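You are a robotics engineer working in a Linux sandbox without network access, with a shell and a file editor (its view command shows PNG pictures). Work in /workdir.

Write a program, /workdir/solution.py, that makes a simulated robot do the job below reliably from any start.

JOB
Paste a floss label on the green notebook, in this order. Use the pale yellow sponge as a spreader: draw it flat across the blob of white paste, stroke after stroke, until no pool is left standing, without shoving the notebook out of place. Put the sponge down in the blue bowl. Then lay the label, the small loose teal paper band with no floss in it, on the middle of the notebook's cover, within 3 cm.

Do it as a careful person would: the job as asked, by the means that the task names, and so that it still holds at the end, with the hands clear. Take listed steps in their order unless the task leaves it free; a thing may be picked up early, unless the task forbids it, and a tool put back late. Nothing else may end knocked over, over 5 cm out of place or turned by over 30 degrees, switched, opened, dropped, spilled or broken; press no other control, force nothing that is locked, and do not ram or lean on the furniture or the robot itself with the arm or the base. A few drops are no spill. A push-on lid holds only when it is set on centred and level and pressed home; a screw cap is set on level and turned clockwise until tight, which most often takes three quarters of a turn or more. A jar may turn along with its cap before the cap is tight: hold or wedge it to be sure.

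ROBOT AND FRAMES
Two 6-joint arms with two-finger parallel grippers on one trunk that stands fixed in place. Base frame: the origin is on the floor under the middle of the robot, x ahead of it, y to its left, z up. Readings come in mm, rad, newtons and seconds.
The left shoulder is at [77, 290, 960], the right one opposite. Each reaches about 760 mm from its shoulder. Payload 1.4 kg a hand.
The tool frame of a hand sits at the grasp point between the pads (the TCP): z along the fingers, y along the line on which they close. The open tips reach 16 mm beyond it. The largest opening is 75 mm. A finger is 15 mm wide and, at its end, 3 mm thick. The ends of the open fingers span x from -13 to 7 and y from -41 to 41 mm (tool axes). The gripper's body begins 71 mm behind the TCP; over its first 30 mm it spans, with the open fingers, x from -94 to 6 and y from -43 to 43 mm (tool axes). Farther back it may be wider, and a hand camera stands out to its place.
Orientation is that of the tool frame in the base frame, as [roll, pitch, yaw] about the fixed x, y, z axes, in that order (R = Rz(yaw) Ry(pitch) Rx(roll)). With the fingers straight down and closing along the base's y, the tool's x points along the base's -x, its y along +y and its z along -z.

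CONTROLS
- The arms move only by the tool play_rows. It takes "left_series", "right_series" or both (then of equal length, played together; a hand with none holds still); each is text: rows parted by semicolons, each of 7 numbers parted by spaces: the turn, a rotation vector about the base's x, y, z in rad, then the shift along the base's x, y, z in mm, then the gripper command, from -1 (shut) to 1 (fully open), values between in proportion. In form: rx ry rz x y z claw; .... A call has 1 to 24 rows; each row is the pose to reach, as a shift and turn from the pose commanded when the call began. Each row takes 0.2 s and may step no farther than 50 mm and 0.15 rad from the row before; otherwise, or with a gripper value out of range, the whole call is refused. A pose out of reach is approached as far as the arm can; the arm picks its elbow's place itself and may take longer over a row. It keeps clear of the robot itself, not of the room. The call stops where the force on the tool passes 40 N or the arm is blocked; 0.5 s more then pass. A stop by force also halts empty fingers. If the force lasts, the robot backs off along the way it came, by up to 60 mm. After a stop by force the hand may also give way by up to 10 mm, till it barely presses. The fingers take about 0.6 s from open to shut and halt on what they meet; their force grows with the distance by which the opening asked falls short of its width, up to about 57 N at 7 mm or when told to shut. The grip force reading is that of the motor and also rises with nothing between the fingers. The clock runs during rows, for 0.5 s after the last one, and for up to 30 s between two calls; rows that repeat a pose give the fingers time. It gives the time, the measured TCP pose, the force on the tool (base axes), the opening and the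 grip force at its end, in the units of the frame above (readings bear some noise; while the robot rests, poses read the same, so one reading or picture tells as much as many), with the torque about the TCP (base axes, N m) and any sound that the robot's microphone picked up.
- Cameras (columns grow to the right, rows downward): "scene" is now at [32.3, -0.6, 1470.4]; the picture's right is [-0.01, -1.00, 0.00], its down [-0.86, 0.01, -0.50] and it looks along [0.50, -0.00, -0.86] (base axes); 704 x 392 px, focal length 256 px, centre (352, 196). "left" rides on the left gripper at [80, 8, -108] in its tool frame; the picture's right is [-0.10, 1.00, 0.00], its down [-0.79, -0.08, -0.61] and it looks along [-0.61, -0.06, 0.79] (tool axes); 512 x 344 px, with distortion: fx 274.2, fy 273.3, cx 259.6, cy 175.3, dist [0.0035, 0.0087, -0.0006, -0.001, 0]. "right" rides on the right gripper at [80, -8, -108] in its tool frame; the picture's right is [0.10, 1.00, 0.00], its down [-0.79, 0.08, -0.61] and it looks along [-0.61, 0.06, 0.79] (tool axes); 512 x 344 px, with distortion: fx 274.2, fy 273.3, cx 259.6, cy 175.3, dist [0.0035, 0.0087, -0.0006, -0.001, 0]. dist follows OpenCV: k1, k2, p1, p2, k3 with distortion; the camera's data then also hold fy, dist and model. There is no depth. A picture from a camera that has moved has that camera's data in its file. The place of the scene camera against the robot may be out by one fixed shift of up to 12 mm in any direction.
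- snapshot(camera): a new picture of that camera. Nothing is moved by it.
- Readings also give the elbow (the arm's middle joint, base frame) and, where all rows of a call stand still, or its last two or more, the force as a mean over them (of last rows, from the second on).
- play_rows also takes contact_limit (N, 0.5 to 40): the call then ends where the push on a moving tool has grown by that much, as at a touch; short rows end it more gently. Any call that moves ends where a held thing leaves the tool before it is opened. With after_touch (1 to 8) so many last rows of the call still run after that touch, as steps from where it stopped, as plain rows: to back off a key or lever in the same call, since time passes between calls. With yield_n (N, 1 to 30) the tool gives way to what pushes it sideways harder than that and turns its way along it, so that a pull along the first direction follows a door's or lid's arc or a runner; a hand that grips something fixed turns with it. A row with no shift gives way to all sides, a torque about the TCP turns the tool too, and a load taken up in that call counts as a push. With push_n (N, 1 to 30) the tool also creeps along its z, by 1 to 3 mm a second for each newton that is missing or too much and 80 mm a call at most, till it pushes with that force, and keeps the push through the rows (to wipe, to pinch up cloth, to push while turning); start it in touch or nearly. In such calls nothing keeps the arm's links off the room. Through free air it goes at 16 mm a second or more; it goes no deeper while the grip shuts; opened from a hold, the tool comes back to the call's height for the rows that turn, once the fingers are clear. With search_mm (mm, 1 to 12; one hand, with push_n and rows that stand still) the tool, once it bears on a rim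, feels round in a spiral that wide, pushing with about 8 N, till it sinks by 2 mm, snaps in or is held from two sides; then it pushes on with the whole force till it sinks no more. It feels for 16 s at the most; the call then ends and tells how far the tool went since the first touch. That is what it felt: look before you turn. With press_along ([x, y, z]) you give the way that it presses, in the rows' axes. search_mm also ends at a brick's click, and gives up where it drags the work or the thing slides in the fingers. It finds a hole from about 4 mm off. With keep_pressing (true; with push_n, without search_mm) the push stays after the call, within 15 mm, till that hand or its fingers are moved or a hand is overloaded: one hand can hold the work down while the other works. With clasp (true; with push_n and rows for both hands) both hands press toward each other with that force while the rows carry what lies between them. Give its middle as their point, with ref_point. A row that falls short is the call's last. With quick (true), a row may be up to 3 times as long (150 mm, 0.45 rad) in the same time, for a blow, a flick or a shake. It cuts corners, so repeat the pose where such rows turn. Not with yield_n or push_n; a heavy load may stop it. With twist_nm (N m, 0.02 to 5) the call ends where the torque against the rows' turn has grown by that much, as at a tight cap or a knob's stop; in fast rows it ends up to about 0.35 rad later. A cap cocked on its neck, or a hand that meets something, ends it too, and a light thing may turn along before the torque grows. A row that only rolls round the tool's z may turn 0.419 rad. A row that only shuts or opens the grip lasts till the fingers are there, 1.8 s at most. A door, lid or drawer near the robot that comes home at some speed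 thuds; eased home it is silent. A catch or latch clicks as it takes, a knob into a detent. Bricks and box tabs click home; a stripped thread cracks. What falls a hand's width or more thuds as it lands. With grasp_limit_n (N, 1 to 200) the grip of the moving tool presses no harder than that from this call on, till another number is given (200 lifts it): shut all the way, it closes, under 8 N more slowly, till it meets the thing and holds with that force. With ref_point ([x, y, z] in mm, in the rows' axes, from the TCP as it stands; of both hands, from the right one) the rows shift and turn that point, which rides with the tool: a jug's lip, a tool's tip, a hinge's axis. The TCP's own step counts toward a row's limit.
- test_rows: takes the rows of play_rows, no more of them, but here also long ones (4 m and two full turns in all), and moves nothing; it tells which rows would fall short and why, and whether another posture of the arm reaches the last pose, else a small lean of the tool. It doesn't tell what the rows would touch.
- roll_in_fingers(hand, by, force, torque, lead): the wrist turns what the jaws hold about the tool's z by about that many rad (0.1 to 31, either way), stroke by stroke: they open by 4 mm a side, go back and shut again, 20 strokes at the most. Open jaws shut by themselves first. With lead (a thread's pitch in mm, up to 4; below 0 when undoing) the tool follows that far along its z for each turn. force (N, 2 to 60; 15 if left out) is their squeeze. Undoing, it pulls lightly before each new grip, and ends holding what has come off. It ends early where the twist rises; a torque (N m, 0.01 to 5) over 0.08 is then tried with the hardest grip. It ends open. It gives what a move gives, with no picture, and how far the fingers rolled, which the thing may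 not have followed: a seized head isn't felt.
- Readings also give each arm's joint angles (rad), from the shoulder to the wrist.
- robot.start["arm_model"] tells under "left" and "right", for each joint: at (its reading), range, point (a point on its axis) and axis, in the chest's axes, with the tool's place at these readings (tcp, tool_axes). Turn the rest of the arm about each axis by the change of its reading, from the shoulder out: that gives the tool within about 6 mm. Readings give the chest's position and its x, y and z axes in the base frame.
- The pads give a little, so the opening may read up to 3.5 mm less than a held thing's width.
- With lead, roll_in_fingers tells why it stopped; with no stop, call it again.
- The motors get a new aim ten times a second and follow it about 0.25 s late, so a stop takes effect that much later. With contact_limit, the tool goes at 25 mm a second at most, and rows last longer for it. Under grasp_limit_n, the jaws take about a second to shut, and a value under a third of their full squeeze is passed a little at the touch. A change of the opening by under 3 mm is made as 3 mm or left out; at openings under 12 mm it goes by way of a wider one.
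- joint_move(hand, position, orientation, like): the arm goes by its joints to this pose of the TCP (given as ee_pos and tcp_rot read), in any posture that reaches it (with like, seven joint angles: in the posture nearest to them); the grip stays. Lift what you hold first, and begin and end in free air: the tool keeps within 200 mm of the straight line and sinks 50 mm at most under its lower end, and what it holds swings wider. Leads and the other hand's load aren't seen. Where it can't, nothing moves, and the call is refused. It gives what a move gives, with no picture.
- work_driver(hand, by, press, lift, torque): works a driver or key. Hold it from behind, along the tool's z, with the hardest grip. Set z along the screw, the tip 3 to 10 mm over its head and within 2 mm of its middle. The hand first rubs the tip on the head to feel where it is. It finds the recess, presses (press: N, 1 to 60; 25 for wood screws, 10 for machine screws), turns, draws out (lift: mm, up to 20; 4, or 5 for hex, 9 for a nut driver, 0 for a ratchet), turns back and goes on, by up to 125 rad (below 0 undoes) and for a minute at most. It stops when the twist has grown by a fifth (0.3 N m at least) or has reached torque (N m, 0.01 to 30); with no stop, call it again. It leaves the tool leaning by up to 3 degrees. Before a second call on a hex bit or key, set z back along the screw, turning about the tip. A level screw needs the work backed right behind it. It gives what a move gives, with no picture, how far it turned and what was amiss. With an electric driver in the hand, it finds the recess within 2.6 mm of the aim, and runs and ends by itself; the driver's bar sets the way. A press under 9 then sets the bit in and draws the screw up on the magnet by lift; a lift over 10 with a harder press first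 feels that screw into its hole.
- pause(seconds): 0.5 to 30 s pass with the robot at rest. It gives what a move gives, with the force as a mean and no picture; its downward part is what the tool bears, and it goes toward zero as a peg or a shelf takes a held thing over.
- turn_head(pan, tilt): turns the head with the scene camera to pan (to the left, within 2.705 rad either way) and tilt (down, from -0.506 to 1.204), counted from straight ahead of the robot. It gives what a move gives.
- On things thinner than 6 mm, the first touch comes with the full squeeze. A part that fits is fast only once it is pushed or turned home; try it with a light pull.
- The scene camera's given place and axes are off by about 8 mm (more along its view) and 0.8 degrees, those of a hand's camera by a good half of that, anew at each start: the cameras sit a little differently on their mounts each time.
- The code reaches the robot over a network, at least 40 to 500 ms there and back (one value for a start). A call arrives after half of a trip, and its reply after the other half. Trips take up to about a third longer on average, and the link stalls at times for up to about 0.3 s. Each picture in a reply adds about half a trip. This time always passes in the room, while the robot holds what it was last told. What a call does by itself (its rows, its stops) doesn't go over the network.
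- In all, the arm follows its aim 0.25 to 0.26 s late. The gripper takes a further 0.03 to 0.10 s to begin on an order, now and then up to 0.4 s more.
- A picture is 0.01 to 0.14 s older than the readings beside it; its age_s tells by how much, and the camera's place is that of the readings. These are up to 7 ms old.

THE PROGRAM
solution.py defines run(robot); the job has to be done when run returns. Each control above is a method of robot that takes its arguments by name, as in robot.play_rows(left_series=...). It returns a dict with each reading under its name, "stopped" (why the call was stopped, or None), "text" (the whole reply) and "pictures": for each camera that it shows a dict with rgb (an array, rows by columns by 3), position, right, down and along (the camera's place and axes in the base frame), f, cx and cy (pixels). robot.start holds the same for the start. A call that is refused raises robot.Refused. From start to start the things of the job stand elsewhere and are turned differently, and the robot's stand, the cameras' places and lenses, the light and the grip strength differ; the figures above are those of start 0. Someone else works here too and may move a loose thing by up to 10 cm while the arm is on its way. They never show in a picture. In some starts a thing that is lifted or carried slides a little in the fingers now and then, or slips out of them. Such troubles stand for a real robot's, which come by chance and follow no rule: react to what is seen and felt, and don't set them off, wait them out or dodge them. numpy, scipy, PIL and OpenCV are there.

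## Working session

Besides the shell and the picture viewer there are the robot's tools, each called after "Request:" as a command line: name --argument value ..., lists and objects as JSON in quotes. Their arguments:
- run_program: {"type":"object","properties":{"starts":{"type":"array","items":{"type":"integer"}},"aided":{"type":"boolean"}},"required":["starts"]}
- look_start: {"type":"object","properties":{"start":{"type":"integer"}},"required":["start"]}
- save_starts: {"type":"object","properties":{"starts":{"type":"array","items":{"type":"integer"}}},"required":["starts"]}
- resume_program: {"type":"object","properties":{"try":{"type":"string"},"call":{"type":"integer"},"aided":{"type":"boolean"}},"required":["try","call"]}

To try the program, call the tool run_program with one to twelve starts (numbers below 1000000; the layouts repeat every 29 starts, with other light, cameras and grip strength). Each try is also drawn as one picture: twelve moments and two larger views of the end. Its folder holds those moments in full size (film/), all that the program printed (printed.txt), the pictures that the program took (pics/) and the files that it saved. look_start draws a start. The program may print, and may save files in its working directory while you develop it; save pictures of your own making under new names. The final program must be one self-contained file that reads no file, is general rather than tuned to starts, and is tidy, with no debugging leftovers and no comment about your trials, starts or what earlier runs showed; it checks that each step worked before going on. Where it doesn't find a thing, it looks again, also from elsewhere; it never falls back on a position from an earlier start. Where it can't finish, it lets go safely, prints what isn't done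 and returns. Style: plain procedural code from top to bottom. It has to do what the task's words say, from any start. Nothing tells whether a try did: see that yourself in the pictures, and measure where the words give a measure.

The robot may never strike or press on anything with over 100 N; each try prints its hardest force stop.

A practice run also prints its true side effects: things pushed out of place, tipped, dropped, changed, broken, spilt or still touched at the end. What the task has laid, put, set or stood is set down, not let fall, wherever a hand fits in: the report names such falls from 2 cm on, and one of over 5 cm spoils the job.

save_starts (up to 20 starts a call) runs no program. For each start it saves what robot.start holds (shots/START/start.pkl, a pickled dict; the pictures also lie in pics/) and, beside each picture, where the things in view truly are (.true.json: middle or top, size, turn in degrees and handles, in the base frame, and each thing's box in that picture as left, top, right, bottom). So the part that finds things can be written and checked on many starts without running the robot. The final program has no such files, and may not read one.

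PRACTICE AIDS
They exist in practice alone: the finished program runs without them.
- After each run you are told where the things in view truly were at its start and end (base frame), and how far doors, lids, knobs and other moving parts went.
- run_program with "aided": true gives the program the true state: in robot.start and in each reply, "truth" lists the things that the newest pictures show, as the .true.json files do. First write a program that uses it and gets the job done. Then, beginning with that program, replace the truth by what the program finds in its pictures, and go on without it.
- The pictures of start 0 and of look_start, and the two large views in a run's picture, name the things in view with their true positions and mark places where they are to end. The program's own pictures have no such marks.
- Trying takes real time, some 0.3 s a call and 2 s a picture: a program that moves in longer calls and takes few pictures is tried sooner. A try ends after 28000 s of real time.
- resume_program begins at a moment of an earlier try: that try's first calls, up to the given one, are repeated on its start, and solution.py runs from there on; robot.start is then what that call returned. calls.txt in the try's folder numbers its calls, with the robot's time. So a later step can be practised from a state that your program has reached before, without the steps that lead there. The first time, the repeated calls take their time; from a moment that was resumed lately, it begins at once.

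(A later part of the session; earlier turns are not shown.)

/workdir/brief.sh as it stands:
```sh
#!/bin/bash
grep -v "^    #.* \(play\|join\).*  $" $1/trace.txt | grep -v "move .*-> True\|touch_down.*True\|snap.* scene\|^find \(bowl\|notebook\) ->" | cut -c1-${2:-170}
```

```bash
cd /workdir && wc -l core.py && sed -n 1,420p core.py
```

```text
825 core.py
"""Spread the paste with the sponge, put the sponge in the bowl, lay the label on the notebook.

The right hand works the sponge and the left hand the label. The scene camera tells where things
roughly are, the hand cameras place them against the fingers, and heights are found by touch.
Lengths are in mm and angles in rad. A place is (x, y, yaw of the long side).
"""
import cv2
import numpy as np
from scipy.optimize import minimize
from scipy.spatial.transform import Rotation

TABLE = 760.0
SIZE = {"notebook": (210, 149, 13), "sponge": (70, 46, 28), "label": (26.5, 11.5, 6),
        "bowl": (154, 154, 56)}
COVER = TABLE + SIZE["notebook"][2]
BOWL_FLOOR = TABLE + 5
OVER_RIM = TABLE + SIZE["bowl"][2] + 18
HAND = {"sponge": "right", "label": "left"}
# Ways to take a thing, best first: (turn against its length, opening). The label's round sides roll.
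GRIPS = {"sponge": [(0, 72)], "label": [(np.pi / 2, 46), (0, 30)]}
SQUEEZE = {"sponge": 6, "label": 7}
LEEWAY = {"sponge": 18, "label": 5}
HELD_GAP = {"sponge": (18, 52), "label": (3, 31)}
HIDDEN_BY = {"notebook": ("dark", "sponge", "cover"), "bowl": ("dark", "sponge"),
             "sponge": ("dark",), "label": ("dark",)}
SHOULDER = {"left": np.array([60.0, 300.0]), "right": np.array([60.0, -300.0])}
JOINTS = [0, 1, 3, 4, 5, 6]
JOINT_LAG = np.array([3, 13, 10, 8, 6, 4]) / 1000
UP = np.array([0.0, 0.0, 1.0])
TRIES = 6
LOAD_AHEAD = 5                  # the middle of a held thing lies this far beyond the TCP
STROKE_LINES = (0, -12, 10)     # the strokes pass the blob's middle at these distances in turn

now = {}      # the latest readings
arms = {}     # per hand: commanded pose, gripper command, camera and height corrections, load
places = {}   # where each thing was last seen
job = {}      # the overview of the table and what is known of the paste


# ---------------------------------------------------------------- geometry

def turn(vector):
    return Rotation.from_rotvec(vector).as_matrix()


def towards(angle):
    return np.array([np.cos(angle), np.sin(angle), 0.0])


def wrap(angle, period=np.pi):
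    return (angle + period / 2) % period - period / 2


def point(place, z):
    return np.array([place[0], place[1], z])


def apart(a, b):
    return float(np.hypot(a[0] - b[0], a[1] - b[1]))


def bearing(hand, place):
    return float(np.arctan2(place[1] - SHOULDER[hand][1], place[0] - SHOULDER[hand][0]))


def attitude(heading, lean):
    """Fingers down and leaning towards the heading; they close on a level line."""
    return turn([0, 0, heading]) @ turn([0, -lean, 0]) @ np.diag([-1.0, 1.0, -1.0])


def tip_drop(lean):
    """How far the fingertips lie below the TCP."""
    return 16 * np.cos(lean) + 7 * np.sin(lean)


def notebook_distance(place):
    """Distance from the notebook's outline, negative inside it."""
    book = places["notebook"]
    local = turn([0, 0, -book[2]]) @ (point(place, 0) - point(book, 0))
    return float(np.max(np.abs(local[:2]) - np.array(SIZE["notebook"][:2]) / 2))


def surface(place):
    """Height of what a thing at this place rests on."""
    if "notebook" in places and notebook_distance(place) < 0:
        return COVER
    if "bowl" in places and apart(place, places["bowl"]) < 65:
        return BOWL_FLOOR
    return TABLE


def passing_height(place):
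    """How high a load is carried round this place."""
    return OVER_RIM if "bowl" in places and apart(place, places["bowl"]) < 140 else COVER + 22


# ---------------------------------------------------------------- kinematics

def forward(hand, q):
    """TCP position, orientation and Jacobian at the joint angles q."""
    model = arms[hand]["model"]
    rot, shift, axes, pivots = np.eye(3), np.zeros(3), [], []
    for angle, j in zip(q, JOINTS):
        axes.append(rot @ model["axis"][j])
        pivots.append(rot @ model["point"][j] + shift)
        step = turn(axes[-1] * (angle - model["at"][j]))
        rot, shift = step @ rot, step @ (shift - pivots[-1]) + pivots[-1]
    tcp = rot @ model["tcp"] + shift
    jacobian = np.vstack([np.cross(axes, tcp - np.array(pivots)).T, np.transpose(axes)])
    return tcp + now["chest position"], rot @ np.transpose(model["tool_axes"]), jacobian


def inverse(hand, position, rot):
    """Joint angles for a pose, clear of the joints' ends and of a stretched elbow, or None."""
    model = arms[hand]["model"]
    low, high = (np.array(model["range"])[JOINTS] + [0.05, -0.05]).T
    low[2] = 0.45
    q = np.array(model["at"])[JOINTS]
    weight = np.array([1, 1, 1, 200, 200, 200])
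    for _ in range(60):
        at, axes, jacobian = forward(hand, q)
        error = weight * np.r_[position - at, Rotation.from_matrix(rot @ axes.T).as_rotvec()]
        if np.linalg.norm(error) < 0.3:
            return q
        a = jacobian * weight[:, None]
        step = np.linalg.solve(a.T @ a + 100 * np.eye(6), a.T @ error)
        q = np.clip(q + step * min(1, 0.4 / np.abs(step).max()), low, high)
    return None


def reachable(hand, place, heading, lean, heights):
    return all(inverse(hand, point(place, z), attitude(heading, lean)) is not None for z in heights)


# ---------------------------------------------------------------- motion

def measured(hand):
    return (np.array(now[hand + "_ee_pos"]),
            Rotation.from_euler("xyz", now[hand + "_tcp_rot"]).as_matrix())


def row_to(hand, position, rot):
    """The turn and the shift from the commanded pose to this one."""
    aim_position, aim_rot = arms[hand]["aim"]
    return np.r_[Rotation.from_matrix(rot @ aim_rot.T).as_rotvec(), position - aim_position]


def series(hand, rows):
    text = "; ".join(" ".join("%.4f" % value for value in [*row, arms[hand]["claw"]]) for row in rows)
    return {hand + "_series": text}


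def workable(robot, hand, place, heading, lean):
    """True if the hand can come down on this place, clear of the robot's body and of the bowl."""
    camera = point(place, 0) - 125 * towards(heading)
    if ("bowl" in places and surface(place) != BOWL_FLOOR and lean > 0.5
            and apart(camera, places["bowl"]) < SIZE["bowl"][0] / 2 + 45):
        return False
    if not reachable(hand, place, heading, lean, (TABLE + 5, TABLE + 85)):
        return False
    row = row_to(hand, point(place, TABLE + 5) - [12, 0, 0], attitude(heading, lean))
    return "fall short" not in robot.test_rows(**series(hand, [row]))["text"]


def play(robot, hand, position, rot, step=35, **options):
    """Run the command straight to a pose. False if it was cut short or the load is gone."""
    arm = arms[hand]
    row = row_to(hand, position, rot)
    count = int(np.clip(np.ceil(max(np.linalg.norm(row[3:]) / step, np.linalg.norm(row[:3]) / 0.14)), 1, 23))
    rows = np.outer(np.r_[np.arange(1, count + 1) / count, 1], row)
    reply = robot.play_rows(**series(hand, rows), **options)
    now.update(reply)
    whole = not reply["stopped"] and "out of reach" not in reply["text"]
    arm["aim"] = (position, rot) if whole else measured(hand)
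    if arm["load"]:
        narrow, wide = HELD_GAP[arm["load"]]
        if not (narrow < now[hand + "_finger_gap"] < wide and now[hand + "_gripper_force"] > 1):
            arm["load"] = None
            return False
        if "left the tool" in (reply["stopped"] or ""):   # it has only turned in the fingers
            return play(robot, hand, position, rot, step, **options)
    return whole


def nudge(robot, hand, shift, **options):
    position, rot = arms[hand]["aim"]
    return play(robot, hand, position + shift, rot, **options)


def move(robot, hand, position, rot, **options):
    """Go to a pose, leading each joint by what its friction will hold it back."""
    q = inverse(hand, position, rot)
    if q is None:
        return False
    way = np.clip((q - np.array(now[hand + "_joint angles"])[JOINTS]) / 0.004, -1, 1)
    return play(robot, hand, *forward(hand, q + JOINT_LAG * way)[:2], **options)


def swing(robot, hand, position, rot):
    """Move the empty hand by its joints through free air."""
    q = inverse(hand, position, rot)
    if q is None:
        return False
    try:
        reply = robot.joint_move(hand=hand, position=position.tolist(),
                                 orientation=Rotation.from_matrix(rot).as_euler("xyz").tolist(),
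                                 like=np.insert(q, 2, 0).tolist())
    except robot.Refused:
        return move(robot, hand, position, rot)
    now.update(reply)
    arms[hand]["aim"] = measured(hand) if reply["stopped"] else (position, rot)
    return not reply["stopped"]


def rise(robot, hand, z):
    """Go straight up to about this height, or as near to it as the arm reaches."""
    position, rot = measured(hand)
    for height in np.arange(z, position[2] + 5, -15):
        if inverse(hand, point(position, height), rot) is not None:
            return move(robot, hand, point(position, height), rot)
    return True


def open_to(robot, hand, gap):
    arms[hand].update(claw=gap / 37.5 - 1, load=None)
    return nudge(robot, hand, np.zeros(3))


def touch_down(robot, hand):
    """Lower the command in small steps until the tool no longer follows it."""
    heights = [measured(hand)[0][2]]
    for _ in range(22):
        if not nudge(robot, hand, -3 * UP):
            return False
        heights.append(measured(hand)[0][2])
        if len(heights) > 3 and heights[-4] - heights[-1] < 3.5:
            return True
    return False


def ease(robot, hand):
    """Take the push off: command the pose at which the tool rests."""
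    return play(robot, hand, *measured(hand))


def park(robot, hand):
    """Bring the hand up and out to its own side, clear of the table's view."""
    side = 1.3 if hand == "left" else -1.3
    home = point(SHOULDER[hand], 960) + 270 * towards(side)
    if apart(measured(hand)[0], home) > 30:
        rise(robot, hand, TABLE + 140)
        swing(robot, hand, home, attitude(side, 0.15))


# ---------------------------------------------------------------- seeing

def project(view, points):
    local = (np.asarray(points, float).reshape(-1, 3) - view["at"]) @ view["axes"].T
    local[:, 2] = np.maximum(local[:, 2], 10)
    return local[:, :2] / local[:, 2:] * view["focal"] + view["centre"]


def rays(view, pixels):
    flat = (np.asarray(pixels, float).reshape(-1, 2) - view["centre"]) / view["focal"]
    return np.c_[flat, np.ones(len(flat))] @ view["axes"]


def at_height(view, pixels, z):
    ray = rays(view, pixels)
    return view["at"] + ray * ((z - view["at"][2]) / np.minimum(ray[:, 2:], -1e-3))


def sort_colours(view, rgb):
    """Add masks of the things' colours, judged against the table top in the same picture."""
    logs = np.log(cv2.GaussianBlur(rgb.astype(np.float32), (0, 0), 0.8) + 8)
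    tint = np.dstack([logs[..., 0] - logs[..., 1], logs[..., 2] - logs[..., 1], logs[..., 1]])
    rows, columns = np.mgrid[0:rgb.shape[0]:4, 0:rgb.shape[1]:4].reshape(2, -1)
    x, y, _ = at_height(view, np.c_[columns, rows], TABLE).T
    sample = tint[rows, columns]
    sample = sample[(x > 250) & (x < 950) & (y > -500) & (y < 650) & (np.abs(sample[:, 0]) < 0.17)]
    if len(sample) > 50:
        tint -= np.median(sample[sample[:, 2] > np.percentile(sample[:, 2], 85) - 0.3], axis=0)
    red, blue, light = np.moveaxis(tint, 2, 0)
    cool = blue - 0.74 * red
    dark = (light < -0.85) & (red > -0.2)
    view["redness"] = red
    view["masks"] = {
        "dark": dark,
        "sponge": (blue < -0.075) & (red > 0.4 * blue) & (red < -0.6 * blue) & ~dark,
        "notebook": (red < -0.17) & (cool < 0.2) & (blue < -0.02),
        "label": (red < -0.17) & (cool > 0.2) & (blue < -0.45 * red),
        "bowl": (red < -0.08) & (blue > 0.06) & (blue > -0.45 * red) & (light > -0.7),
        "cover": red < -0.13,   # the notebook with the glare on it
        "white": (np.abs(red) < 0.1) & (blue > -0.075) & ~dark}


def align_with_fingers(view, hand):
    """Learn from the two fingertips in the picture how the camera sits on its mount."""
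    position, rot = measured(hand)
    dark = cv2.morphologyEx(view["masks"]["dark"].astype(np.uint8), cv2.MORPH_OPEN, np.ones((3, 3)))
    parts = cv2.connectedComponents(dark)[1]
    half = now[hand + "_finger_gap"] / 2 + 1.8
    rows, targets = [], []
    for side in (-1, 1):
        tip = position + rot @ [5.5, side * half, 16]
        u, v = np.round(project(view, tip)[0]).astype(int)
        window = parts[v - 40:v + 60, u - 26:u + 27]
        ys, xs = np.nonzero(np.isin(window, window[-1][window[-1] > 0]))
        if len(ys) == 0 or ys.min() == 0:
            return
        ray = rays(view, [xs[ys <= ys.min() + 2].mean() + u - 26, ys.min() + v - 40])[0]
        across = np.eye(3) - np.outer(ray, ray) / (ray @ ray)
        rows.append(across)
        targets.append(across @ (tip - view["at"]))
    shift, misfit = np.linalg.lstsq(np.vstack(rows), np.concatenate(targets), rcond=None)[:2]
    if misfit.sum() < 2 and np.linalg.norm(shift) < 16:
        arms[hand]["mounts"].append(rot.T @ shift)


def look(robot, camera):
    """Take a picture and return its corrected camera with the colour masks."""
    picture = robot.snapshot(camera=camera)["pictures"][camera]
    view = {"at": np.array(picture["position"], float),
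            "axes": np.array([picture["right"], picture["down"], picture["along"]]),
            "focal": np.array([picture["f"], picture.get("fy", picture["f"])]),
            "centre": np.array([picture["cx"], picture["cy"]])}
    rgb = np.ascontiguousarray(picture["rgb"], np.uint8)
    if "dist" in picture:
        matrix = np.vstack([np.c_[np.diag(view["focal"]), view["centre"]], UP])
        rgb = cv2.undistort(rgb, matrix, np.array(picture["dist"], float))
    sort_colours(view, rgb)
    if camera == "scene":
        return view
    arm = arms[camera]
    if now[camera + "_finger_gap"] > 73.5:
        align_with_fingers(view, camera)
    if arm["mounts"]:
        view["at"] += measured(camera)[1] @ np.median(arm["mounts"], axis=0)
    view["at"][2] -= arm["lift"]
    return view


def body(name, place, base):
    """Points whose hull is the thing's visible shape."""
    length, width, height = SIZE[name]
    if name == "bowl":
        local = [length / 2 * towards(a) + height * UP for a in np.arange(0, 6.28, 0.262)]
    elif name == "label":
        local = [(i * length / 2, np.cos(a) * width / 2, (1 + np.sin(a)) * height / 2)
                 for i in (-1, 1) for a in np.arange(0, 6.28, 0.786)]
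    else:
        local = [(i * length / 2, j * width / 2, z) for i in (-1, 1) for j in (-1, 1)
                 for z in ((height,) if name == "notebook" else (0, height))]
    return np.array(local) @ turn([0, 0, place[2]]).T + point(place, base)


def silhouette(view, name, place, base):
    pixels = project(view, body(name, place, base))
    spokes = pixels - pixels.mean(axis=0)
    pixels -= 0.9 * spokes / np.linalg.norm(spokes, axis=1, keepdims=True)   # the drawn edge's own width
    hull = cv2.convexHull(np.int32(np.round(pixels * 16)))
    canvas = np.zeros(view["masks"]["dark"].shape, np.uint8)
    return cv2.fillConvexPoly(canvas, hull, 255, cv2.LINE_AA, 4)


def bareness(view, place, base):
    """How much bare table or cover shows round a place: little round a band that is on floss.

    The side towards the robot is left out, since the table may end there.
    """
    grid = square(place, 34, 2)
    ring = (np.abs(np.linalg.norm(grid - place[:2], axis=2) - 28) < 6) & (grid[..., 0] > place[0] - 14)
    return top_view(view, view["masks"]["white"] | view["masks"]["cover"], grid, base, 1)[ring].mean()


def find(view, name, near=None, within=np.inf, unturned=0):
    """Fit the thing's shape to the patches of its colour; its place, or None.

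    A close or partial view tells the turn poorly, so a patch that is less than `unturned` from
    the old place is only fitted with about the old turn.
    """
    mask = view["masks"][name]
    hidden = np.any([view["masks"][other] for other in HIDDEN_BY[name]], axis=0) & ~mask
    weight = np.where(mask, 1, np.where(hidden, 0, -1)).astype(np.float32) / 255
    count, parts, stats, middles = cv2.connectedComponentsWithStats(mask.astype(np.uint8))
    best, best_quality = None, 0.3 if name == "label" else 0.5
    for index in np.flatnonzero(stats[1:, cv2.CC_STAT_AREA] >= 8) + 1:
        guess = at_height(view, middles[index], TABLE + SIZE[name][2] / 2)[0]
        if guess[0] < 200 or apart(guess, SHOULDER[HAND.get(name, "right")]) > 700:
            continue
        if near is not None and apart(guess, near) > within:
            continue
        base = surface(guess) if name in HAND else TABLE
        area = silhouette(view, name, [*guess[:2], 0], base).sum() / 255
        if not 0.1 * area < stats[index, cv2.CC_STAT_AREA] < 2.5 * area:
            continue

        def misfit(place):
            return -float(np.vdot(silhouette(view, name, place, base), weight))

        if near is not None and apart(guess, near) < unturned:
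            starts = [near, [*guess[:2], near[2]]]
        else:
            starts = sorted(([*guess[:2], yaw] for yaw in np.arange(12) * np.pi / 12), key=misfit)[:3]
        steps = np.vstack([np.zeros(3), np.diag([SIZE[name][1] / 4, SIZE[name][1] / 4, 0.25])])
        place = min((minimize(misfit, start, method="Nelder-Mead",
                              options={"initial_simplex": start + steps, "maxfev": 120})
                     for start in np.array(starts)), key=lambda result: result.fun).x
        inside = silhouette(view, name, place, base) > 127
        quality = (inside & mask).sum() / max(1, ((inside & ~hidden) | (parts == index)).sum())
        quality *= min(1, 3 * (inside & mask).sum() / max(1, inside.sum()))
        if name == "label" and within > 60:
            quality *= np.clip(2.5 * bareness(view, place, base) - 1, 0, 1.5)
        if quality > best_quality:
            best, best_quality = place, quality
    return best


def square(middle, half, cell):
    """The x and y of the cells of a square round the middle."""
```

```bash
cd /workdir && sed -n 420,900p core.py
```

```text
    """The x and y of the cells of a square round the middle."""
    return np.moveaxis(np.mgrid[-half:half + cell:cell, -half:half + cell:cell], 0, 2) + middle[:2]


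def top_view(view, layer, grid, z, outside=0):
    """A layer of the picture as it lies on the cells of a level grid at height z."""
    pixels = project(view, np.dstack([grid, np.full(grid.shape[:2], z)])).reshape(grid.shape)
    return cv2.remap(layer.astype(np.float32), pixels.astype(np.float32), None, cv2.INTER_LINEAR,
                     borderValue=outside)


def survey(robot, *needed):
    """Park both hands and find the things with the scene camera, looking about if need be."""
    for hand in arms:
        park(robot, hand)
    places.clear()
    for pan, tilt in ((0, 1.0), (0.45, 1.1), (-0.45, 1.1), (0, 0.75)):
        if np.abs(np.subtract(now["head pan, tilt"], (pan, tilt))).max() > 0.02:
            now.update(robot.turn_head(pan=pan, tilt=tilt))
        view = look(robot, "scene")
        if pan == 0 and tilt == 1.0:
            job["overview"] = view
        for name in ("notebook", "bowl", "sponge", "label"):
            if name not in places and (place := find(view, name)) is not None:
                places[name] = place
        if all(name in places for name in needed):
            break
    return all(name in places for name in needed)


def track(view, name, within, unturned=0):
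    """Find a thing anew from a hand. A small change is an error of the cameras and holds for all things."""
    seen = find(view, name, places[name], within, unturned)
    if seen is None:
        return False
    change = np.r_[seen[:2] - places[name][:2], 0]
    if np.linalg.norm(change) < 45:
        job["overview"]["at"] += change
        for other in places:
            places[other] = places[other] + change
    places[name] = seen
    return True


# ---------------------------------------------------------------- picking and placing

def working_lean(hand, least):
    """The lean, from the given one up, with which the hand reaches the notebook's middle."""
    heading = bearing(hand, places["notebook"])
    beyond = point(places["notebook"], 0) + 25 * towards(heading)
    for lean in np.radians(np.arange(least, 50, 5)):
        if reachable(hand, beyond, heading, lean, (COVER + 20, COVER + 75)):
            return lean
    return np.radians(50)


def level_ground(place, heading, opening):
    """True if both open fingertips come down on the surface that the thing at this place lies on."""
    tips = [point(place, 0) + turn([0, 0, heading]) @ [along, side * (opening / 2 + 10), 0]
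            for along in (-10, 10) for side in (-1, 1)]
    return all(surface(tip) == surface(place) != BOWL_FLOOR for tip in tips)


def choose_grasp(robot, name, leans):
    """Heading, lean and opening for taking a thing, as squarely as the arm can."""
    hand, place = HAND[name], places[name]
    radial = bearing(hand, place)
    options = []
    for rank, (twist, opening) in enumerate(GRIPS[name]):
        skew = wrap(place[2] + twist - radial)
        for give in (0, 10, 20, 35, 60):
            heading = radial + np.sign(skew) * max(0, abs(skew) - np.radians(give))
            cost = give + 25 * rank + 30 * (not level_ground(place, heading, opening))
            options.append((cost, heading, opening))
    for _, heading, opening in sorted(options):
        for lean in leans:
            if workable(robot, hand, place, heading, lean):
                return heading, lean, opening
    return None


def look_from_above(robot, hand, place):
    """Swing the empty hand to where its camera looks down on a place; the view, or None."""
    heading = bearing(hand, place)
    for lean, back in ((15, 45), (25, 80), (35, 150)):
        eye = point(place, TABLE + 130) - back * towards(heading)
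        if swing(robot, hand, eye, attitude(heading, np.radians(lean))) and open_to(robot, hand, 75):
            return look(robot, hand)
    return None


def grasp_pose(name, place, heading, lean, clearance):
    """The pose with the fingertips about a thing at this place, that far above what it lies on."""
    z = surface(place) + tip_drop(lean) + arms[HAND[name]]["lift"] + clearance
    return point(place, z) - LOAD_AHEAD * towards(heading), attitude(heading, lean)


def hover(robot, name, leans):
    """Line the open hand up just over a thing, following it if it has been moved; the grasp, or None."""
    hand = HAND[name]
    for count in range(5):
        planned = places[name]
        grasp = choose_grasp(robot, name, leans)
        if not (grasp and move(robot, hand, *grasp_pose(name, planned, *grasp[:2], SIZE[name][2] + 24))
                and track(look(robot, hand), name, 130, 35)):
            return None
        shift, twist = apart(places[name], planned), wrap(places[name][2] - planned[2])
        if (shift < 8 and abs(twist) < 0.2) or (shift < 20 and count >= 2):
            return grasp
        if shift < 35:
            places[name][2] -= twist / 2
    return None


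def feel_beside(robot, name, heading, lean, opening):
    """Lower the open fingers on both sides of a thing until they touch; its place from there, or None."""
    hand, place = HAND[name], places[name]
    arms[hand]["claw"] = opening / 37.5 - 1
    if not (move(robot, hand, *grasp_pose(name, place, heading, lean, SIZE[name][2] + 12), grasp_limit_n=200)
            and move(robot, hand, *grasp_pose(name, place, heading, lean, 7), step=15)
            and touch_down(robot, hand)):
        return None
    raised = measured(hand)[0][2] - surface(place) - tip_drop(lean)
    arms[hand]["firm"] = level_ground(place, heading, opening) and raised < 16
    if arms[hand]["firm"]:
        arms[hand]["lift"] = raised
    seen = find(look(robot, hand), name, place, 50, 50)
    return None if seen is None or apart(seen, place) > 30 else seen


def shut(robot, name):
    """Shut the fingers gently until they stand still."""
    hand = HAND[name]
    arms[hand]["claw"] = -1
    for _ in range(4):
        gap = now[hand + "_finger_gap"]
        if not nudge(robot, hand, np.zeros(3), grasp_limit_n=SQUEEZE[name]) or gap - now[hand + "_finger_gap"] < 1:
            return


def take(robot, name, leans):
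    """Close in on a thing by sight, feel the surface beside it, grip it and lift it."""
    hand, arm = HAND[name], arms[HAND[name]]
    grasp = hover(robot, name, leans)
    if grasp is None:
        return False
    heading, lean, _ = grasp
    for _ in range(3):
        aimed, seen = places[name], feel_beside(robot, name, *grasp)
        if seen is None:
            return False
        places[name] = seen
        if apart(grasp_pose(name, seen, heading, lean, 0)[0], measured(hand)[0]) < LEEWAY[name]:
            break
    if name == "sponge":   # gripped a little higher, so that it stands out below the fingertips
        position, rot = grasp_pose(name, (aimed + seen) / 2, heading, lean, 0)
        move(robot, hand, point(position, measured(hand)[0][2] + (8 if arm["firm"] else 3)), rot)
    else:
        ease(robot, hand)
    shut(robot, name)
    position, base = measured(hand)[0], surface(seen)
    arm.update(load=name, lean=lean, hang=position[2] - base,
               origin=(position + LOAD_AHEAD * towards(heading), base, heading))
    return rise(robot, hand, passing_height(seen) + arm["hang"])


def approach(robot, name):
    """Bring the hand over a thing and find it again from there."""
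    view = look_from_above(robot, HAND[name], places[name])
    return view is not None and track(view, name, 170)


def carry(robot, hand, place, z, heading, **options):
    """Bring the underside of the held thing, level, to this place and height."""
    arm = arms[hand]
    return move(robot, hand, point(place, z + arm["hang"]) - LOAD_AHEAD * towards(heading),
                attitude(heading, arm["lean"]), **options)


def sight(robot, hand, name, z, viewpoints):
    """Carry the load over a thing and find that anew; the view, or None.

    The viewpoints are tried in turn. Each is given as (beyond, to the left of) the thing.
    """
    for viewpoint in viewpoints:
        for _ in range(3):
            place = places[name]
            heading = bearing(hand, place)
            eye = point(place, 0) + turn([0, 0, heading])[:, :2] @ viewpoint
            if not (arms[hand]["load"] and carry(robot, hand, eye, z, heading)):
                break
            view = look(robot, hand)
            seen = find(view, name, place, 200, 200)
            if seen is None:
                break
            places[name] = seen
            if apart(seen, place) < 25:
                return view
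    return None


def release(robot, hand):
    """Let go of the thing where it rests and draw the fingers up out of the way."""
    ease(robot, hand)
    open_to(robot, hand, np.clip(now[hand + "_finger_gap"], 62 if hand == HAND["sponge"] else 42, 75))
    position, rot = measured(hand)
    move(robot, hand, position + 35 * UP, rot, step=12)


def set_down(robot, hand, place, z, heading):
    """Lower the held thing onto the surface at height z and let go once it rests."""
    if not (carry(robot, hand, place, z + 7, heading, step=15) and touch_down(robot, hand)):
        return False
    release(robot, hand)
    return True


def let_go(robot, hand):
    """Put whatever the hand still holds back where it was taken from, and open the hand."""
    arm = arms[hand]
    if arm["load"]:
        place, base, heading = arm["origin"]
        z = OVER_RIM if arm["load"] == "sponge" else COVER + 22
        rise(robot, hand, z + arm["hang"])
        if arm["load"] and carry(robot, hand, place, z, heading) and set_down(robot, hand, place, base, heading):
            return
    if arm["load"]:
        touch_down(robot, hand)
    release(robot, hand)


# ---------------------------------------------------------------- the sponge

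def free_spot(robot, near, lean):
    """A bare part of the table close by where the sponge can be put and taken with the working lean."""
    view, grid = job["overview"], square(near, 300, 5)
    bare = top_view(view, view["masks"]["white"] | view["masks"]["sponge"], grid, TABLE) > 0.5
    room = 5 * cv2.distanceTransform(cv2.medianBlur(bare.astype(np.uint8), 3), cv2.DIST_L2, 5)
    spots = grid[::2, ::2][room[::2, ::2] > 55]
    for spot in sorted(spots, key=lambda s: apart(s, near) + max(0, apart(s, SHOULDER["right"]) - 430)):
        heading = bearing("right", spot)
        if (notebook_distance(spot) > 75 and apart(spot, places["bowl"]) > 150 and spot[1] > places["bowl"][1]
                and reachable("right", spot, heading, arms["right"]["lean"], (TABLE + 5, TABLE + 110))
                and workable(robot, "right", spot, heading, lean + 0.1)):
            return spot
    return near[:2]


def fetch_sponge(robot):
    """End up holding the sponge flat, its length pointing away from the shoulder.

    The notebook is only reached with the fingers leaning outwards. A sponge that lies askew for
    that grip is first taken from above, turned and put down again.
    """
    if arms["right"]["load"]:
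        return True
    if not (survey(robot, "notebook", "bowl", "sponge") and approach(robot, "sponge")):
        return False
    lean = working_lean("right", 35)
    for _ in range(3):
        place = places["sponge"]
        skew = wrap(place[2] - bearing("right", place))
        heading = bearing("right", place) + skew
        handy = (abs(skew) < 0.6 and level_ground(place, heading, GRIPS["sponge"][0][1])
                 and workable(robot, "right", place, heading, lean))
        if not take(robot, "sponge", lean + np.radians([0, 6, 12]) if handy else np.radians([12, 22, 32, 40, 48])):
            return False
        if handy and arms["right"]["firm"]:
            return True
        spot = free_spot(robot, places["sponge"], lean)
        heading = bearing("right", spot)
        if not (carry(robot, "right", spot, passing_height(place), heading)
                and set_down(robot, "right", spot, TABLE, heading)):
            return False
        places["sponge"] = np.r_[spot, heading]
    return False


def find_paste(view):
    """The points of the cover with a standing pool and those with specks; None if it can't be seen."""
    book, masks = places["notebook"], view["masks"]
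    grid = square(book, 90, 1)
    white = np.uint8(top_view(view, masks["white"], grid, COVER + 1) > 0.5)
    pool = cv2.morphologyEx(white, cv2.MORPH_OPEN, np.ones((7, 7))) > 0   # wider than the lettering
    if "blob" not in job:
        inner = np.abs((grid - book[:2]) @ turn([0, 0, book[2]])[:2, :2]) < np.array(SIZE["notebook"][:2]) / 2 - 25
        count, parts, stats, _ = cv2.connectedComponentsWithStats(np.uint8(pool & inner.all(axis=2)))
        if count < 2 or stats[1:, cv2.CC_STAT_AREA].max() < 300:
            return None
        blob = grid[parts == 1 + np.argmax(stats[1:, cv2.CC_STAT_AREA])]
        job.update(blob=blob.mean(axis=0) - book[:2], blob_radius=np.sqrt(len(blob) / np.pi))
    disc = np.linalg.norm(grid - book[:2] - job["blob"], axis=2) < job["blob_radius"] + 7
    hidden = np.uint8(top_view(view, masks["dark"] | masks["sponge"], grid, COVER + 1, 1) > 0.5)
    if hidden[disc].mean() > 0.3:
        return None
    redness = cv2.GaussianBlur(top_view(view, view["redness"], grid, COVER + 1), (0, 0), 0.8)
    specks = cv2.morphologyEx(redness, cv2.MORPH_TOPHAT, np.ones((11, 11))) > 0.11
    return grid[pool & disc], grid[specks & disc & (cv2.dilate(hidden, np.ones((11, 11))) == 0)]


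def stroke(robot, target, side):
    """Draw the sponge, lightly pressed, sideways across the target."""
    heading = bearing("right", target)
    across = side * towards(heading + np.pi / 2)
    start = point(target, 0) - 48 * across
    return (carry(robot, "right", start, COVER + 25, heading)
            and carry(robot, "right", start, COVER + 6, heading, step=15)
            and touch_down(robot, "right")
            and nudge(robot, "right", 104 * across, step=7)
            and rise(robot, "right", COVER + arms["right"]["hang"] + 25))


def spread_paste(robot):
    """Stroke along every line once, then at whatever paste still shows."""
    if not fetch_sponge(robot):
        return False
    for _ in range(10):
        view = sight(robot, "right", "notebook", COVER + 36, [(-5, -74), (-50, -85)])
        paste = None if view is None else find_paste(view)
        if paste is None:
            return False
        pool, specks = paste
        count = job["strokes"]
        target = point(places["notebook"][:2] + job["blob"], 0)
        if count < len(STROKE_LINES):
            target += STROKE_LINES[count] * towards(bearing("right", target))
        elif len(pool):
            target = pool.mean(axis=0)
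        elif len(specks) > 2 and count < 7:   # a mark that outlasts so many strokes is no paste
            target = specks.mean(axis=0)
        else:
            return True
        if not stroke(robot, target, (-1) ** count):
            return False
        job["strokes"] += 1
    return False


def stow_sponge(robot):
    if not (fetch_sponge(robot) and rise(robot, "right", OVER_RIM + arms["right"]["hang"])
            and sight(robot, "right", "bowl", OVER_RIM + 10, [(-25, 0), (50, 0), (-70, 70)])):
        return False
    bowl = places["bowl"]
    heading = bearing("right", bowl)
    if not (carry(robot, "right", bowl, OVER_RIM - 12, heading)
            and set_down(robot, "right", bowl, BOWL_FLOOR + 3, heading)):
        return False
    return survey(robot, "bowl", "sponge") and apart(places["sponge"], places["bowl"]) < 45


# ---------------------------------------------------------------- the label

def locate_label(robot):
    """Find the notebook and the label; where the scene camera misses the label, the left hand looks."""
    if survey(robot, "notebook", "label"):
        return True
    if "notebook" in places:
        for spot in (places["notebook"], (480, 230), (480, 400), (340, 300)):
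            view = look_from_above(robot, "left", spot)
            if view is not None and (seen := find(view, "label")) is not None:
                places["label"] = seen
                track(view, "notebook", 60, 60)
                places["label"] = seen
                park(robot, "left")
                return True
    return False


def lay_label(robot):
    if not (locate_label(robot) and approach(robot, "label") and take(robot, "label", np.radians([15, 25, 35, 45]))):
        return False
    arms["left"]["lean"] = working_lean("left", 25)
    if not sight(robot, "left", "notebook", COVER + 28, [(-80, 0), (-10, 0)]):
        return False
    aim = places["notebook"][:2] - job["miss"]
    heading = bearing("left", aim)
    if not (carry(robot, "left", aim, COVER + 20, heading) and set_down(robot, "left", aim, COVER, heading)
            and locate_label(robot)):
        return False
    miss = (places["label"] - places["notebook"])[:2]
    if np.linalg.norm(miss) < 45:
        job["miss"] = job["miss"] + miss
    return np.linalg.norm(miss) < 20


# ---------------------------------------------------------------- the job

def run(robot):
    now.update(robot.start)
    for hand in ("left", "right"):
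        arms[hand] = {"model": robot.start["arm_model"][hand], "aim": measured(hand), "claw": 1,
                      "load": None, "mounts": [], "lift": 0.0}
    job.update(miss=np.zeros(2), strokes=0)
    steps = [(spread_paste, "right", "spreading the paste"),
             (stow_sponge, "right", "putting the sponge in the bowl"),
             (lay_label, "left", "laying the label on the notebook")]
    for number, (step, hand, _) in enumerate(steps):
        for _ in range(TRIES):
            if step(robot):
                break
            let_go(robot, hand)
        else:
            park(robot, hand)
            print("Not done: " + "; ".join(text for _, _, text in steps[number:]) + ".")
            return
    print("Done: the paste is spread, the sponge is in the bowl and the label is on the notebook.")
```

```bash
cd /workdir && ./brief.sh runs/019_start40 170 | head -150
```

```text
find sponge -> [331 -194 0.56]  err [14 5.72] z774
find label -> [319 233 0.94]  err [20 9] z763
survey notebook bowl sponge -> True 
  #7 snap1 right
find sponge [331 -194 0.56] 170 0 -> [309 -208 0.65]  err [-8 -8] z774
approach sponge -> True 
choose_grasp sponge [0.61 0.72 0.82] -> (0.65, 0.61, 72) 
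  #11 snap2 right
find sponge [309 -208 0.65] 130 35 -> [306 -211 0.60]  err [-11 -11] z774
hover sponge [0.61 0.72 0.82] -> (0.65, 0.61, 72) 
  #19 snap3 right
find sponge [306 -211 0.60] 50 50 -> [313 -205 0.63]  err [-4.46 -4.55] z774
feel_beside sponge 0.65 0.61 72 -> [313 -205 0.63] 
take sponge [0.61 0.72 0.82] -> True  lift -6.3 mounts ([-1.60 5.68 6.67])
fetch_sponge -> True 
  #25 snap4 right
find notebook [434 40 1.57] 200 200 -> [439 40 1.61]  err [-0.56 -10] z766
sight right notebook 809.00 ((-5, -74), (-50, -85)) -> <> 
find_paste 1161 0 [2.17 4.08] 19.22
stroke [442 44 0.00] 1 -> True 
STAGED DROP ('right', 'notebook') [529 -75 0.00]
      move right [481 -22 831] [R] -> False  err [-0.30 -2.50 -0.50]
sight right notebook 809.00 ((-5, -74), (-50, -85)) -> None 
spread_paste -> False 
let_go right -> None 
find sponge -> [557 -68 0.55]  err [18 4.20] z774
find label -> [319 233 0.93]  err [20 9] z763
survey notebook bowl sponge -> True 
  #44 snap6 right
find sponge [557 -68 0.55] 170 0 -> [537 -81 0.49]  err [-2.20 -9] z774
approach sponge -> True 
choose_grasp sponge [0.21 0.38 0.56 0.70 0.84] -> (0.49, 0.38, 72) 
  #47 snap7 right
find sponge [537 -81 0.49] 130 35 -> [541 -79 0.49]  err [2.10 -7] z774
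hover sponge [0.21 0.38 0.56 0.70 0.84] -> (0.49, 0.38, 72) 
  #56 snap8 right
find sponge [541 -79 0.49] 50 50 -> [542 -76 0.50]  err [3.46 -4.31] z774
feel_beside sponge 0.49 0.38 72 -> [542 -76 0.50] 
take sponge [0.21 0.38 0.56 0.70 0.84] -> True  lift -6.3 mounts ([-1.60 5.68 6.67], [-1.79 5.91 6.38])
free_spot [542 -76 0.50] 0.61 -> [462 -136] 
set_down right [462 -136] 760.00 0.39 -> True 
choose_grasp sponge [0.61 0.72 0.82] -> (0.39, 0.61, 72) 
  #76 snap9 right
find sponge [462 -136 0.39] 130 35 -> [460 -137 0.40]  err [-1.00 -4.45] z774
hover sponge [0.61 0.72 0.82] -> (0.39, 0.61, 72) 
  #83 snap10 right
find sponge [460 -137 0.40] 50 50 -> [460 -135 0.41]  err [-0.84 -2.29] z774
feel_beside sponge 0.39 0.61 72 -> [460 -135 0.41] 
take sponge [0.61 0.72 0.82] -> True  lift -6.3 mounts ([-1.60 5.68 6.67], [-1.79 5.91 6.38])
fetch_sponge -> True 
  #89 snap11 right
find notebook [440 44 1.57] 200 200 -> [438 40 1.60]  err [0.34 -10] z766
sight right notebook 809.00 ((-5, -74), (-50, -85)) -> <> 
find_paste 0 0 [2.17 4.08] 19.22
stroke [432 36 0.00] -1 -> True 
  #98 snap12 right
find notebook [438 40 1.60] 200 200 -> [440 39 1.59]  err [2.48 -11] z766
sight right notebook 809.00 ((-5, -74), (-50, -85)) -> <> 
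find_paste 0 0 [2.17 4.08] 19.22
stroke [450 50 0.00] 1 -> True 
  #110 snap13 right
find notebook [440 39 1.59] 200 200 -> [440 39 1.59]  err [1.73 -11] z766
sight right notebook 809.00 ((-5, -74), (-50, -85)) -> <> 
find_paste 0 0 [2.17 4.08] 19.22
spread_paste -> True 
fetch_sponge -> True 
STAGED DROP ('right', 'bowl') [376 -393 0.00]
      move right [371 -391 865] [R] -> False  err [-0.20 1.40 -0.90]
sight right bowl 844.00 ((-25, 0), (50, 0), (-70, 70)) -> None 
stow_sponge -> False 
let_go right -> None 
find sponge -> [410 -401 2.83]  err [24 -1.19] z786
find label -> [319 233 0.94]  err [20 9] z763
survey notebook bowl sponge -> True 
  #122 snap15 right
find sponge [410 -401 2.83] 170 0 -> [389 -396 2.67]  err [2.89 3.60] z786
approach sponge -> True 
choose_grasp sponge [0.21 0.38 0.56 0.70 0.84] -> (-0.47, 0.21, 72) 
  #125 snap16 right
find sponge [389 -396 2.67] 130 35 -> [393 -399 2.69]  err [7 1.42] z786
hover sponge [0.21 0.38 0.56 0.70 0.84] -> (-0.47, 0.21, 72) 
  #133 snap17 right
find sponge [393 -399 2.69] 50 50 -> [398 -409 4.34]  err [12 -8] z786
feel_beside sponge -0.47 0.21 72 -> [398 -409 4.34] 
take sponge [0.21 0.38 0.56 0.70 0.84] -> True  lift -6.3 mounts ([-1.79 5.91 6.38], [-0.73 5.50 5.89])
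free_spot [398 -409 4.34] 0.61 -> [338 -249] 
set_down right [338 -249] 760.00 0.18 -> True 
choose_grasp sponge [0.61 0.72 0.82] -> (0.18, 0.61, 72) 
  #151 snap18 right
find sponge [338 -249 0.18] 130 35 -> [323 -254 0.30]  err [-2.51 -2.18] z774
   test right hand would fall short: row 1 (row 1: the arm would meet the robot's body; short by 8.0 mm and 0.0 rad; n
   test right hand would fall short: row 1 (row 1: the arm would meet the robot's body; short by 17.0 mm and 0.035 rad
   test right hand would fall short: row 1 (row 1: the arm would meet the robot's body; short by 21.0 mm and 0.07 rad;
   test right hand would fall short: row 1 (row 1: the arm would meet the robot's body; short by 13.0 mm and 0.0 rad; 
   test right hand would fall short: row 1 (row 1: the arm would meet the robot's body; short by 21.0 mm and 0.035 rad
   test right hand would fall short: row 1 (row 1: the arm would meet the robot's body; short by 25.0 mm and 0.087 rad
   test right hand would fall short: row 1 (row 1: the arm would meet the robot's body; short by 13.0 mm and 0.0 rad; 
   test right hand would fall short: row 1 (row 1: the arm would meet the robot's body; short by 21.0 mm and 0.035 rad
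   test right hand would fall short: row 1 (row 1: the arm would meet the robot's body; short by 25.0 mm and 0.087 rad
   test right hand would fall short: row 1 (row 1: the arm would meet the robot's body; short by 13.0 mm and 0.0 rad; 
   test right hand would fall short: row 1 (row 1: the arm would meet the robot's body; short by 21.0 mm and 0.035 rad
   test right hand would fall short: row 1 (row 1: the arm would meet the robot's body; short by 25.0 mm and 0.087 rad
   test right hand would fall short: row 1 (row 1: the arm would meet the robot's body; short by 13.0 mm and 0.0 rad; 
   test right hand would fall short: row 1 (row 1: the arm would meet the robot's body; short by 21.0 mm and 0.035 rad
   test right hand would fall short: row 1 (row 1: the arm would meet the robot's body; short by 25.0 mm and 0.087 rad
choose_grasp sponge [0.61 0.72 0.82] -> None 
hover sponge [0.61 0.72 0.82] -> None 
take sponge [0.61 0.72 0.82] -> False  lift -6.3 mounts ([-1.79 5.91 6.38], [-0.73 5.50 5.89])
fetch_sponge -> False 
stow_sponge -> False 
let_go right -> None 
find sponge -> [340 -247 0.33]  err [14 5.38] z774
find label -> [319 233 0.93]  err [20 9] z763
survey notebook bowl sponge -> True 
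  #175 snap20 right
find sponge [340 -247 0.33] 170 0 -> [319 -256 0.40]  err [-7 -4.09] z774
approach sponge -> True 
   test right hand would fall short: row 1 (row 1: the arm would meet the robot's body; short by 38.0 mm and 0.122 rad
choose_grasp sponge [0.21 0.38 0.56 0.70 0.84] -> (0.40, 0.21, 72) 
  #179 snap21 right
find sponge [319 -256 0.40] 130 35 -> [323 -256 0.34]  err [-2.95 -4.27] z774
hover sponge [0.21 0.38 0.56 0.70 0.84] -> (0.40, 0.21, 72) 
  #185 snap22 right
find sponge [323 -256 0.34] 50 50 -> [322 -255 0.36]  err [-3.57 -3.19] z774
feel_beside sponge 0.40 0.21 72 -> [322 -255 0.36] 
take sponge [0.21 0.38 0.56 0.70 0.84] -> True  lift -2.3 mounts ([-0.73 5.50 5.89], [-1.83 6.21 6.18])
   test right hand would fall short: row 1 (row 1: the arm would meet the robot's body; short by 16.0 mm and 0.14 rad;
   test right hand would fall short: row 1 (row 1: the arm would meet the robot's body; short by 17.0 mm and 0.14 rad;
free_spot [322 -255 0.36] 0.61 -> [332 -255] 
set_down right [332 -255] 760.00 0.16 -> True 
choose_grasp sponge [0.61 0.72 0.82] -> (0.16, 0.61, 72) 
  #209 snap23 right
find sponge [332 -255 0.16] 130 35 -> [324 -257 0.13]  err [-11 -4.15] z774
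   test right hand would fall short: row 1 (row 1: the arm would meet the robot's body; short by 22.0 mm and 0.0 rad; 
   test right hand would fall short: row 1 (row 1: the arm would meet the robot's body; short by 30.0 mm and 0.052 rad
   test right hand would fall short: row 1 (row 1: the arm would meet the robot's body; short by 35.0 mm and 0.105 rad
   test right hand would fall short: row 1 (row 1: the arm would meet the robot's body; short by 20.0 mm and 0.0 rad; 
   test right hand would fall short: row 1 (row 1: the arm would meet the robot's body; short by 30.0 mm and 0.035 rad
   test right hand would fall short: row 1 (row 1: the arm would meet the robot's body; short by 35.0 mm and 0.105 rad
   test right hand would fall short: row 1 (row 1: the arm would meet the robot's body; short by 20.0 mm and 0.0 rad; 
   test right hand would fall short: row 1 (row 1: the arm would meet the robot's body; short by 30.0 mm and 0.035 rad
   test right hand would fall short: row 1 (row 1: the arm would meet the robot's body; short by 35.0 mm and 0.105 rad
   test right hand would fall short: row 1 (row 1: the arm would meet the robot's body; short by 20.0 mm and 0.0 rad; 
   test right hand would fall short: row 1 (row 1: the arm would meet the robot's body; short by 30.0 mm and 0.035 rad
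   test right hand would fall short: row 1 (row 1: the arm would meet the robot's body; short by 35.0 mm and 0.105 rad
   test right hand would fall short: row 1 (row 1: the arm would meet the robot's body; short by 20.0 mm and 0.0 rad; 
   test right hand would fall short: row 1 (row 1: the arm would meet the robot's body; short by 30.0 mm and 0.035 rad
   test right hand would fall short: row 1 (row 1: the arm would meet the robot's body; short by 35.0 mm and 0.105 rad
choose_grasp sponge [0.61 0.72 0.82] -> None 
hover sponge [0.61 0.72 0.82] -> None 
```

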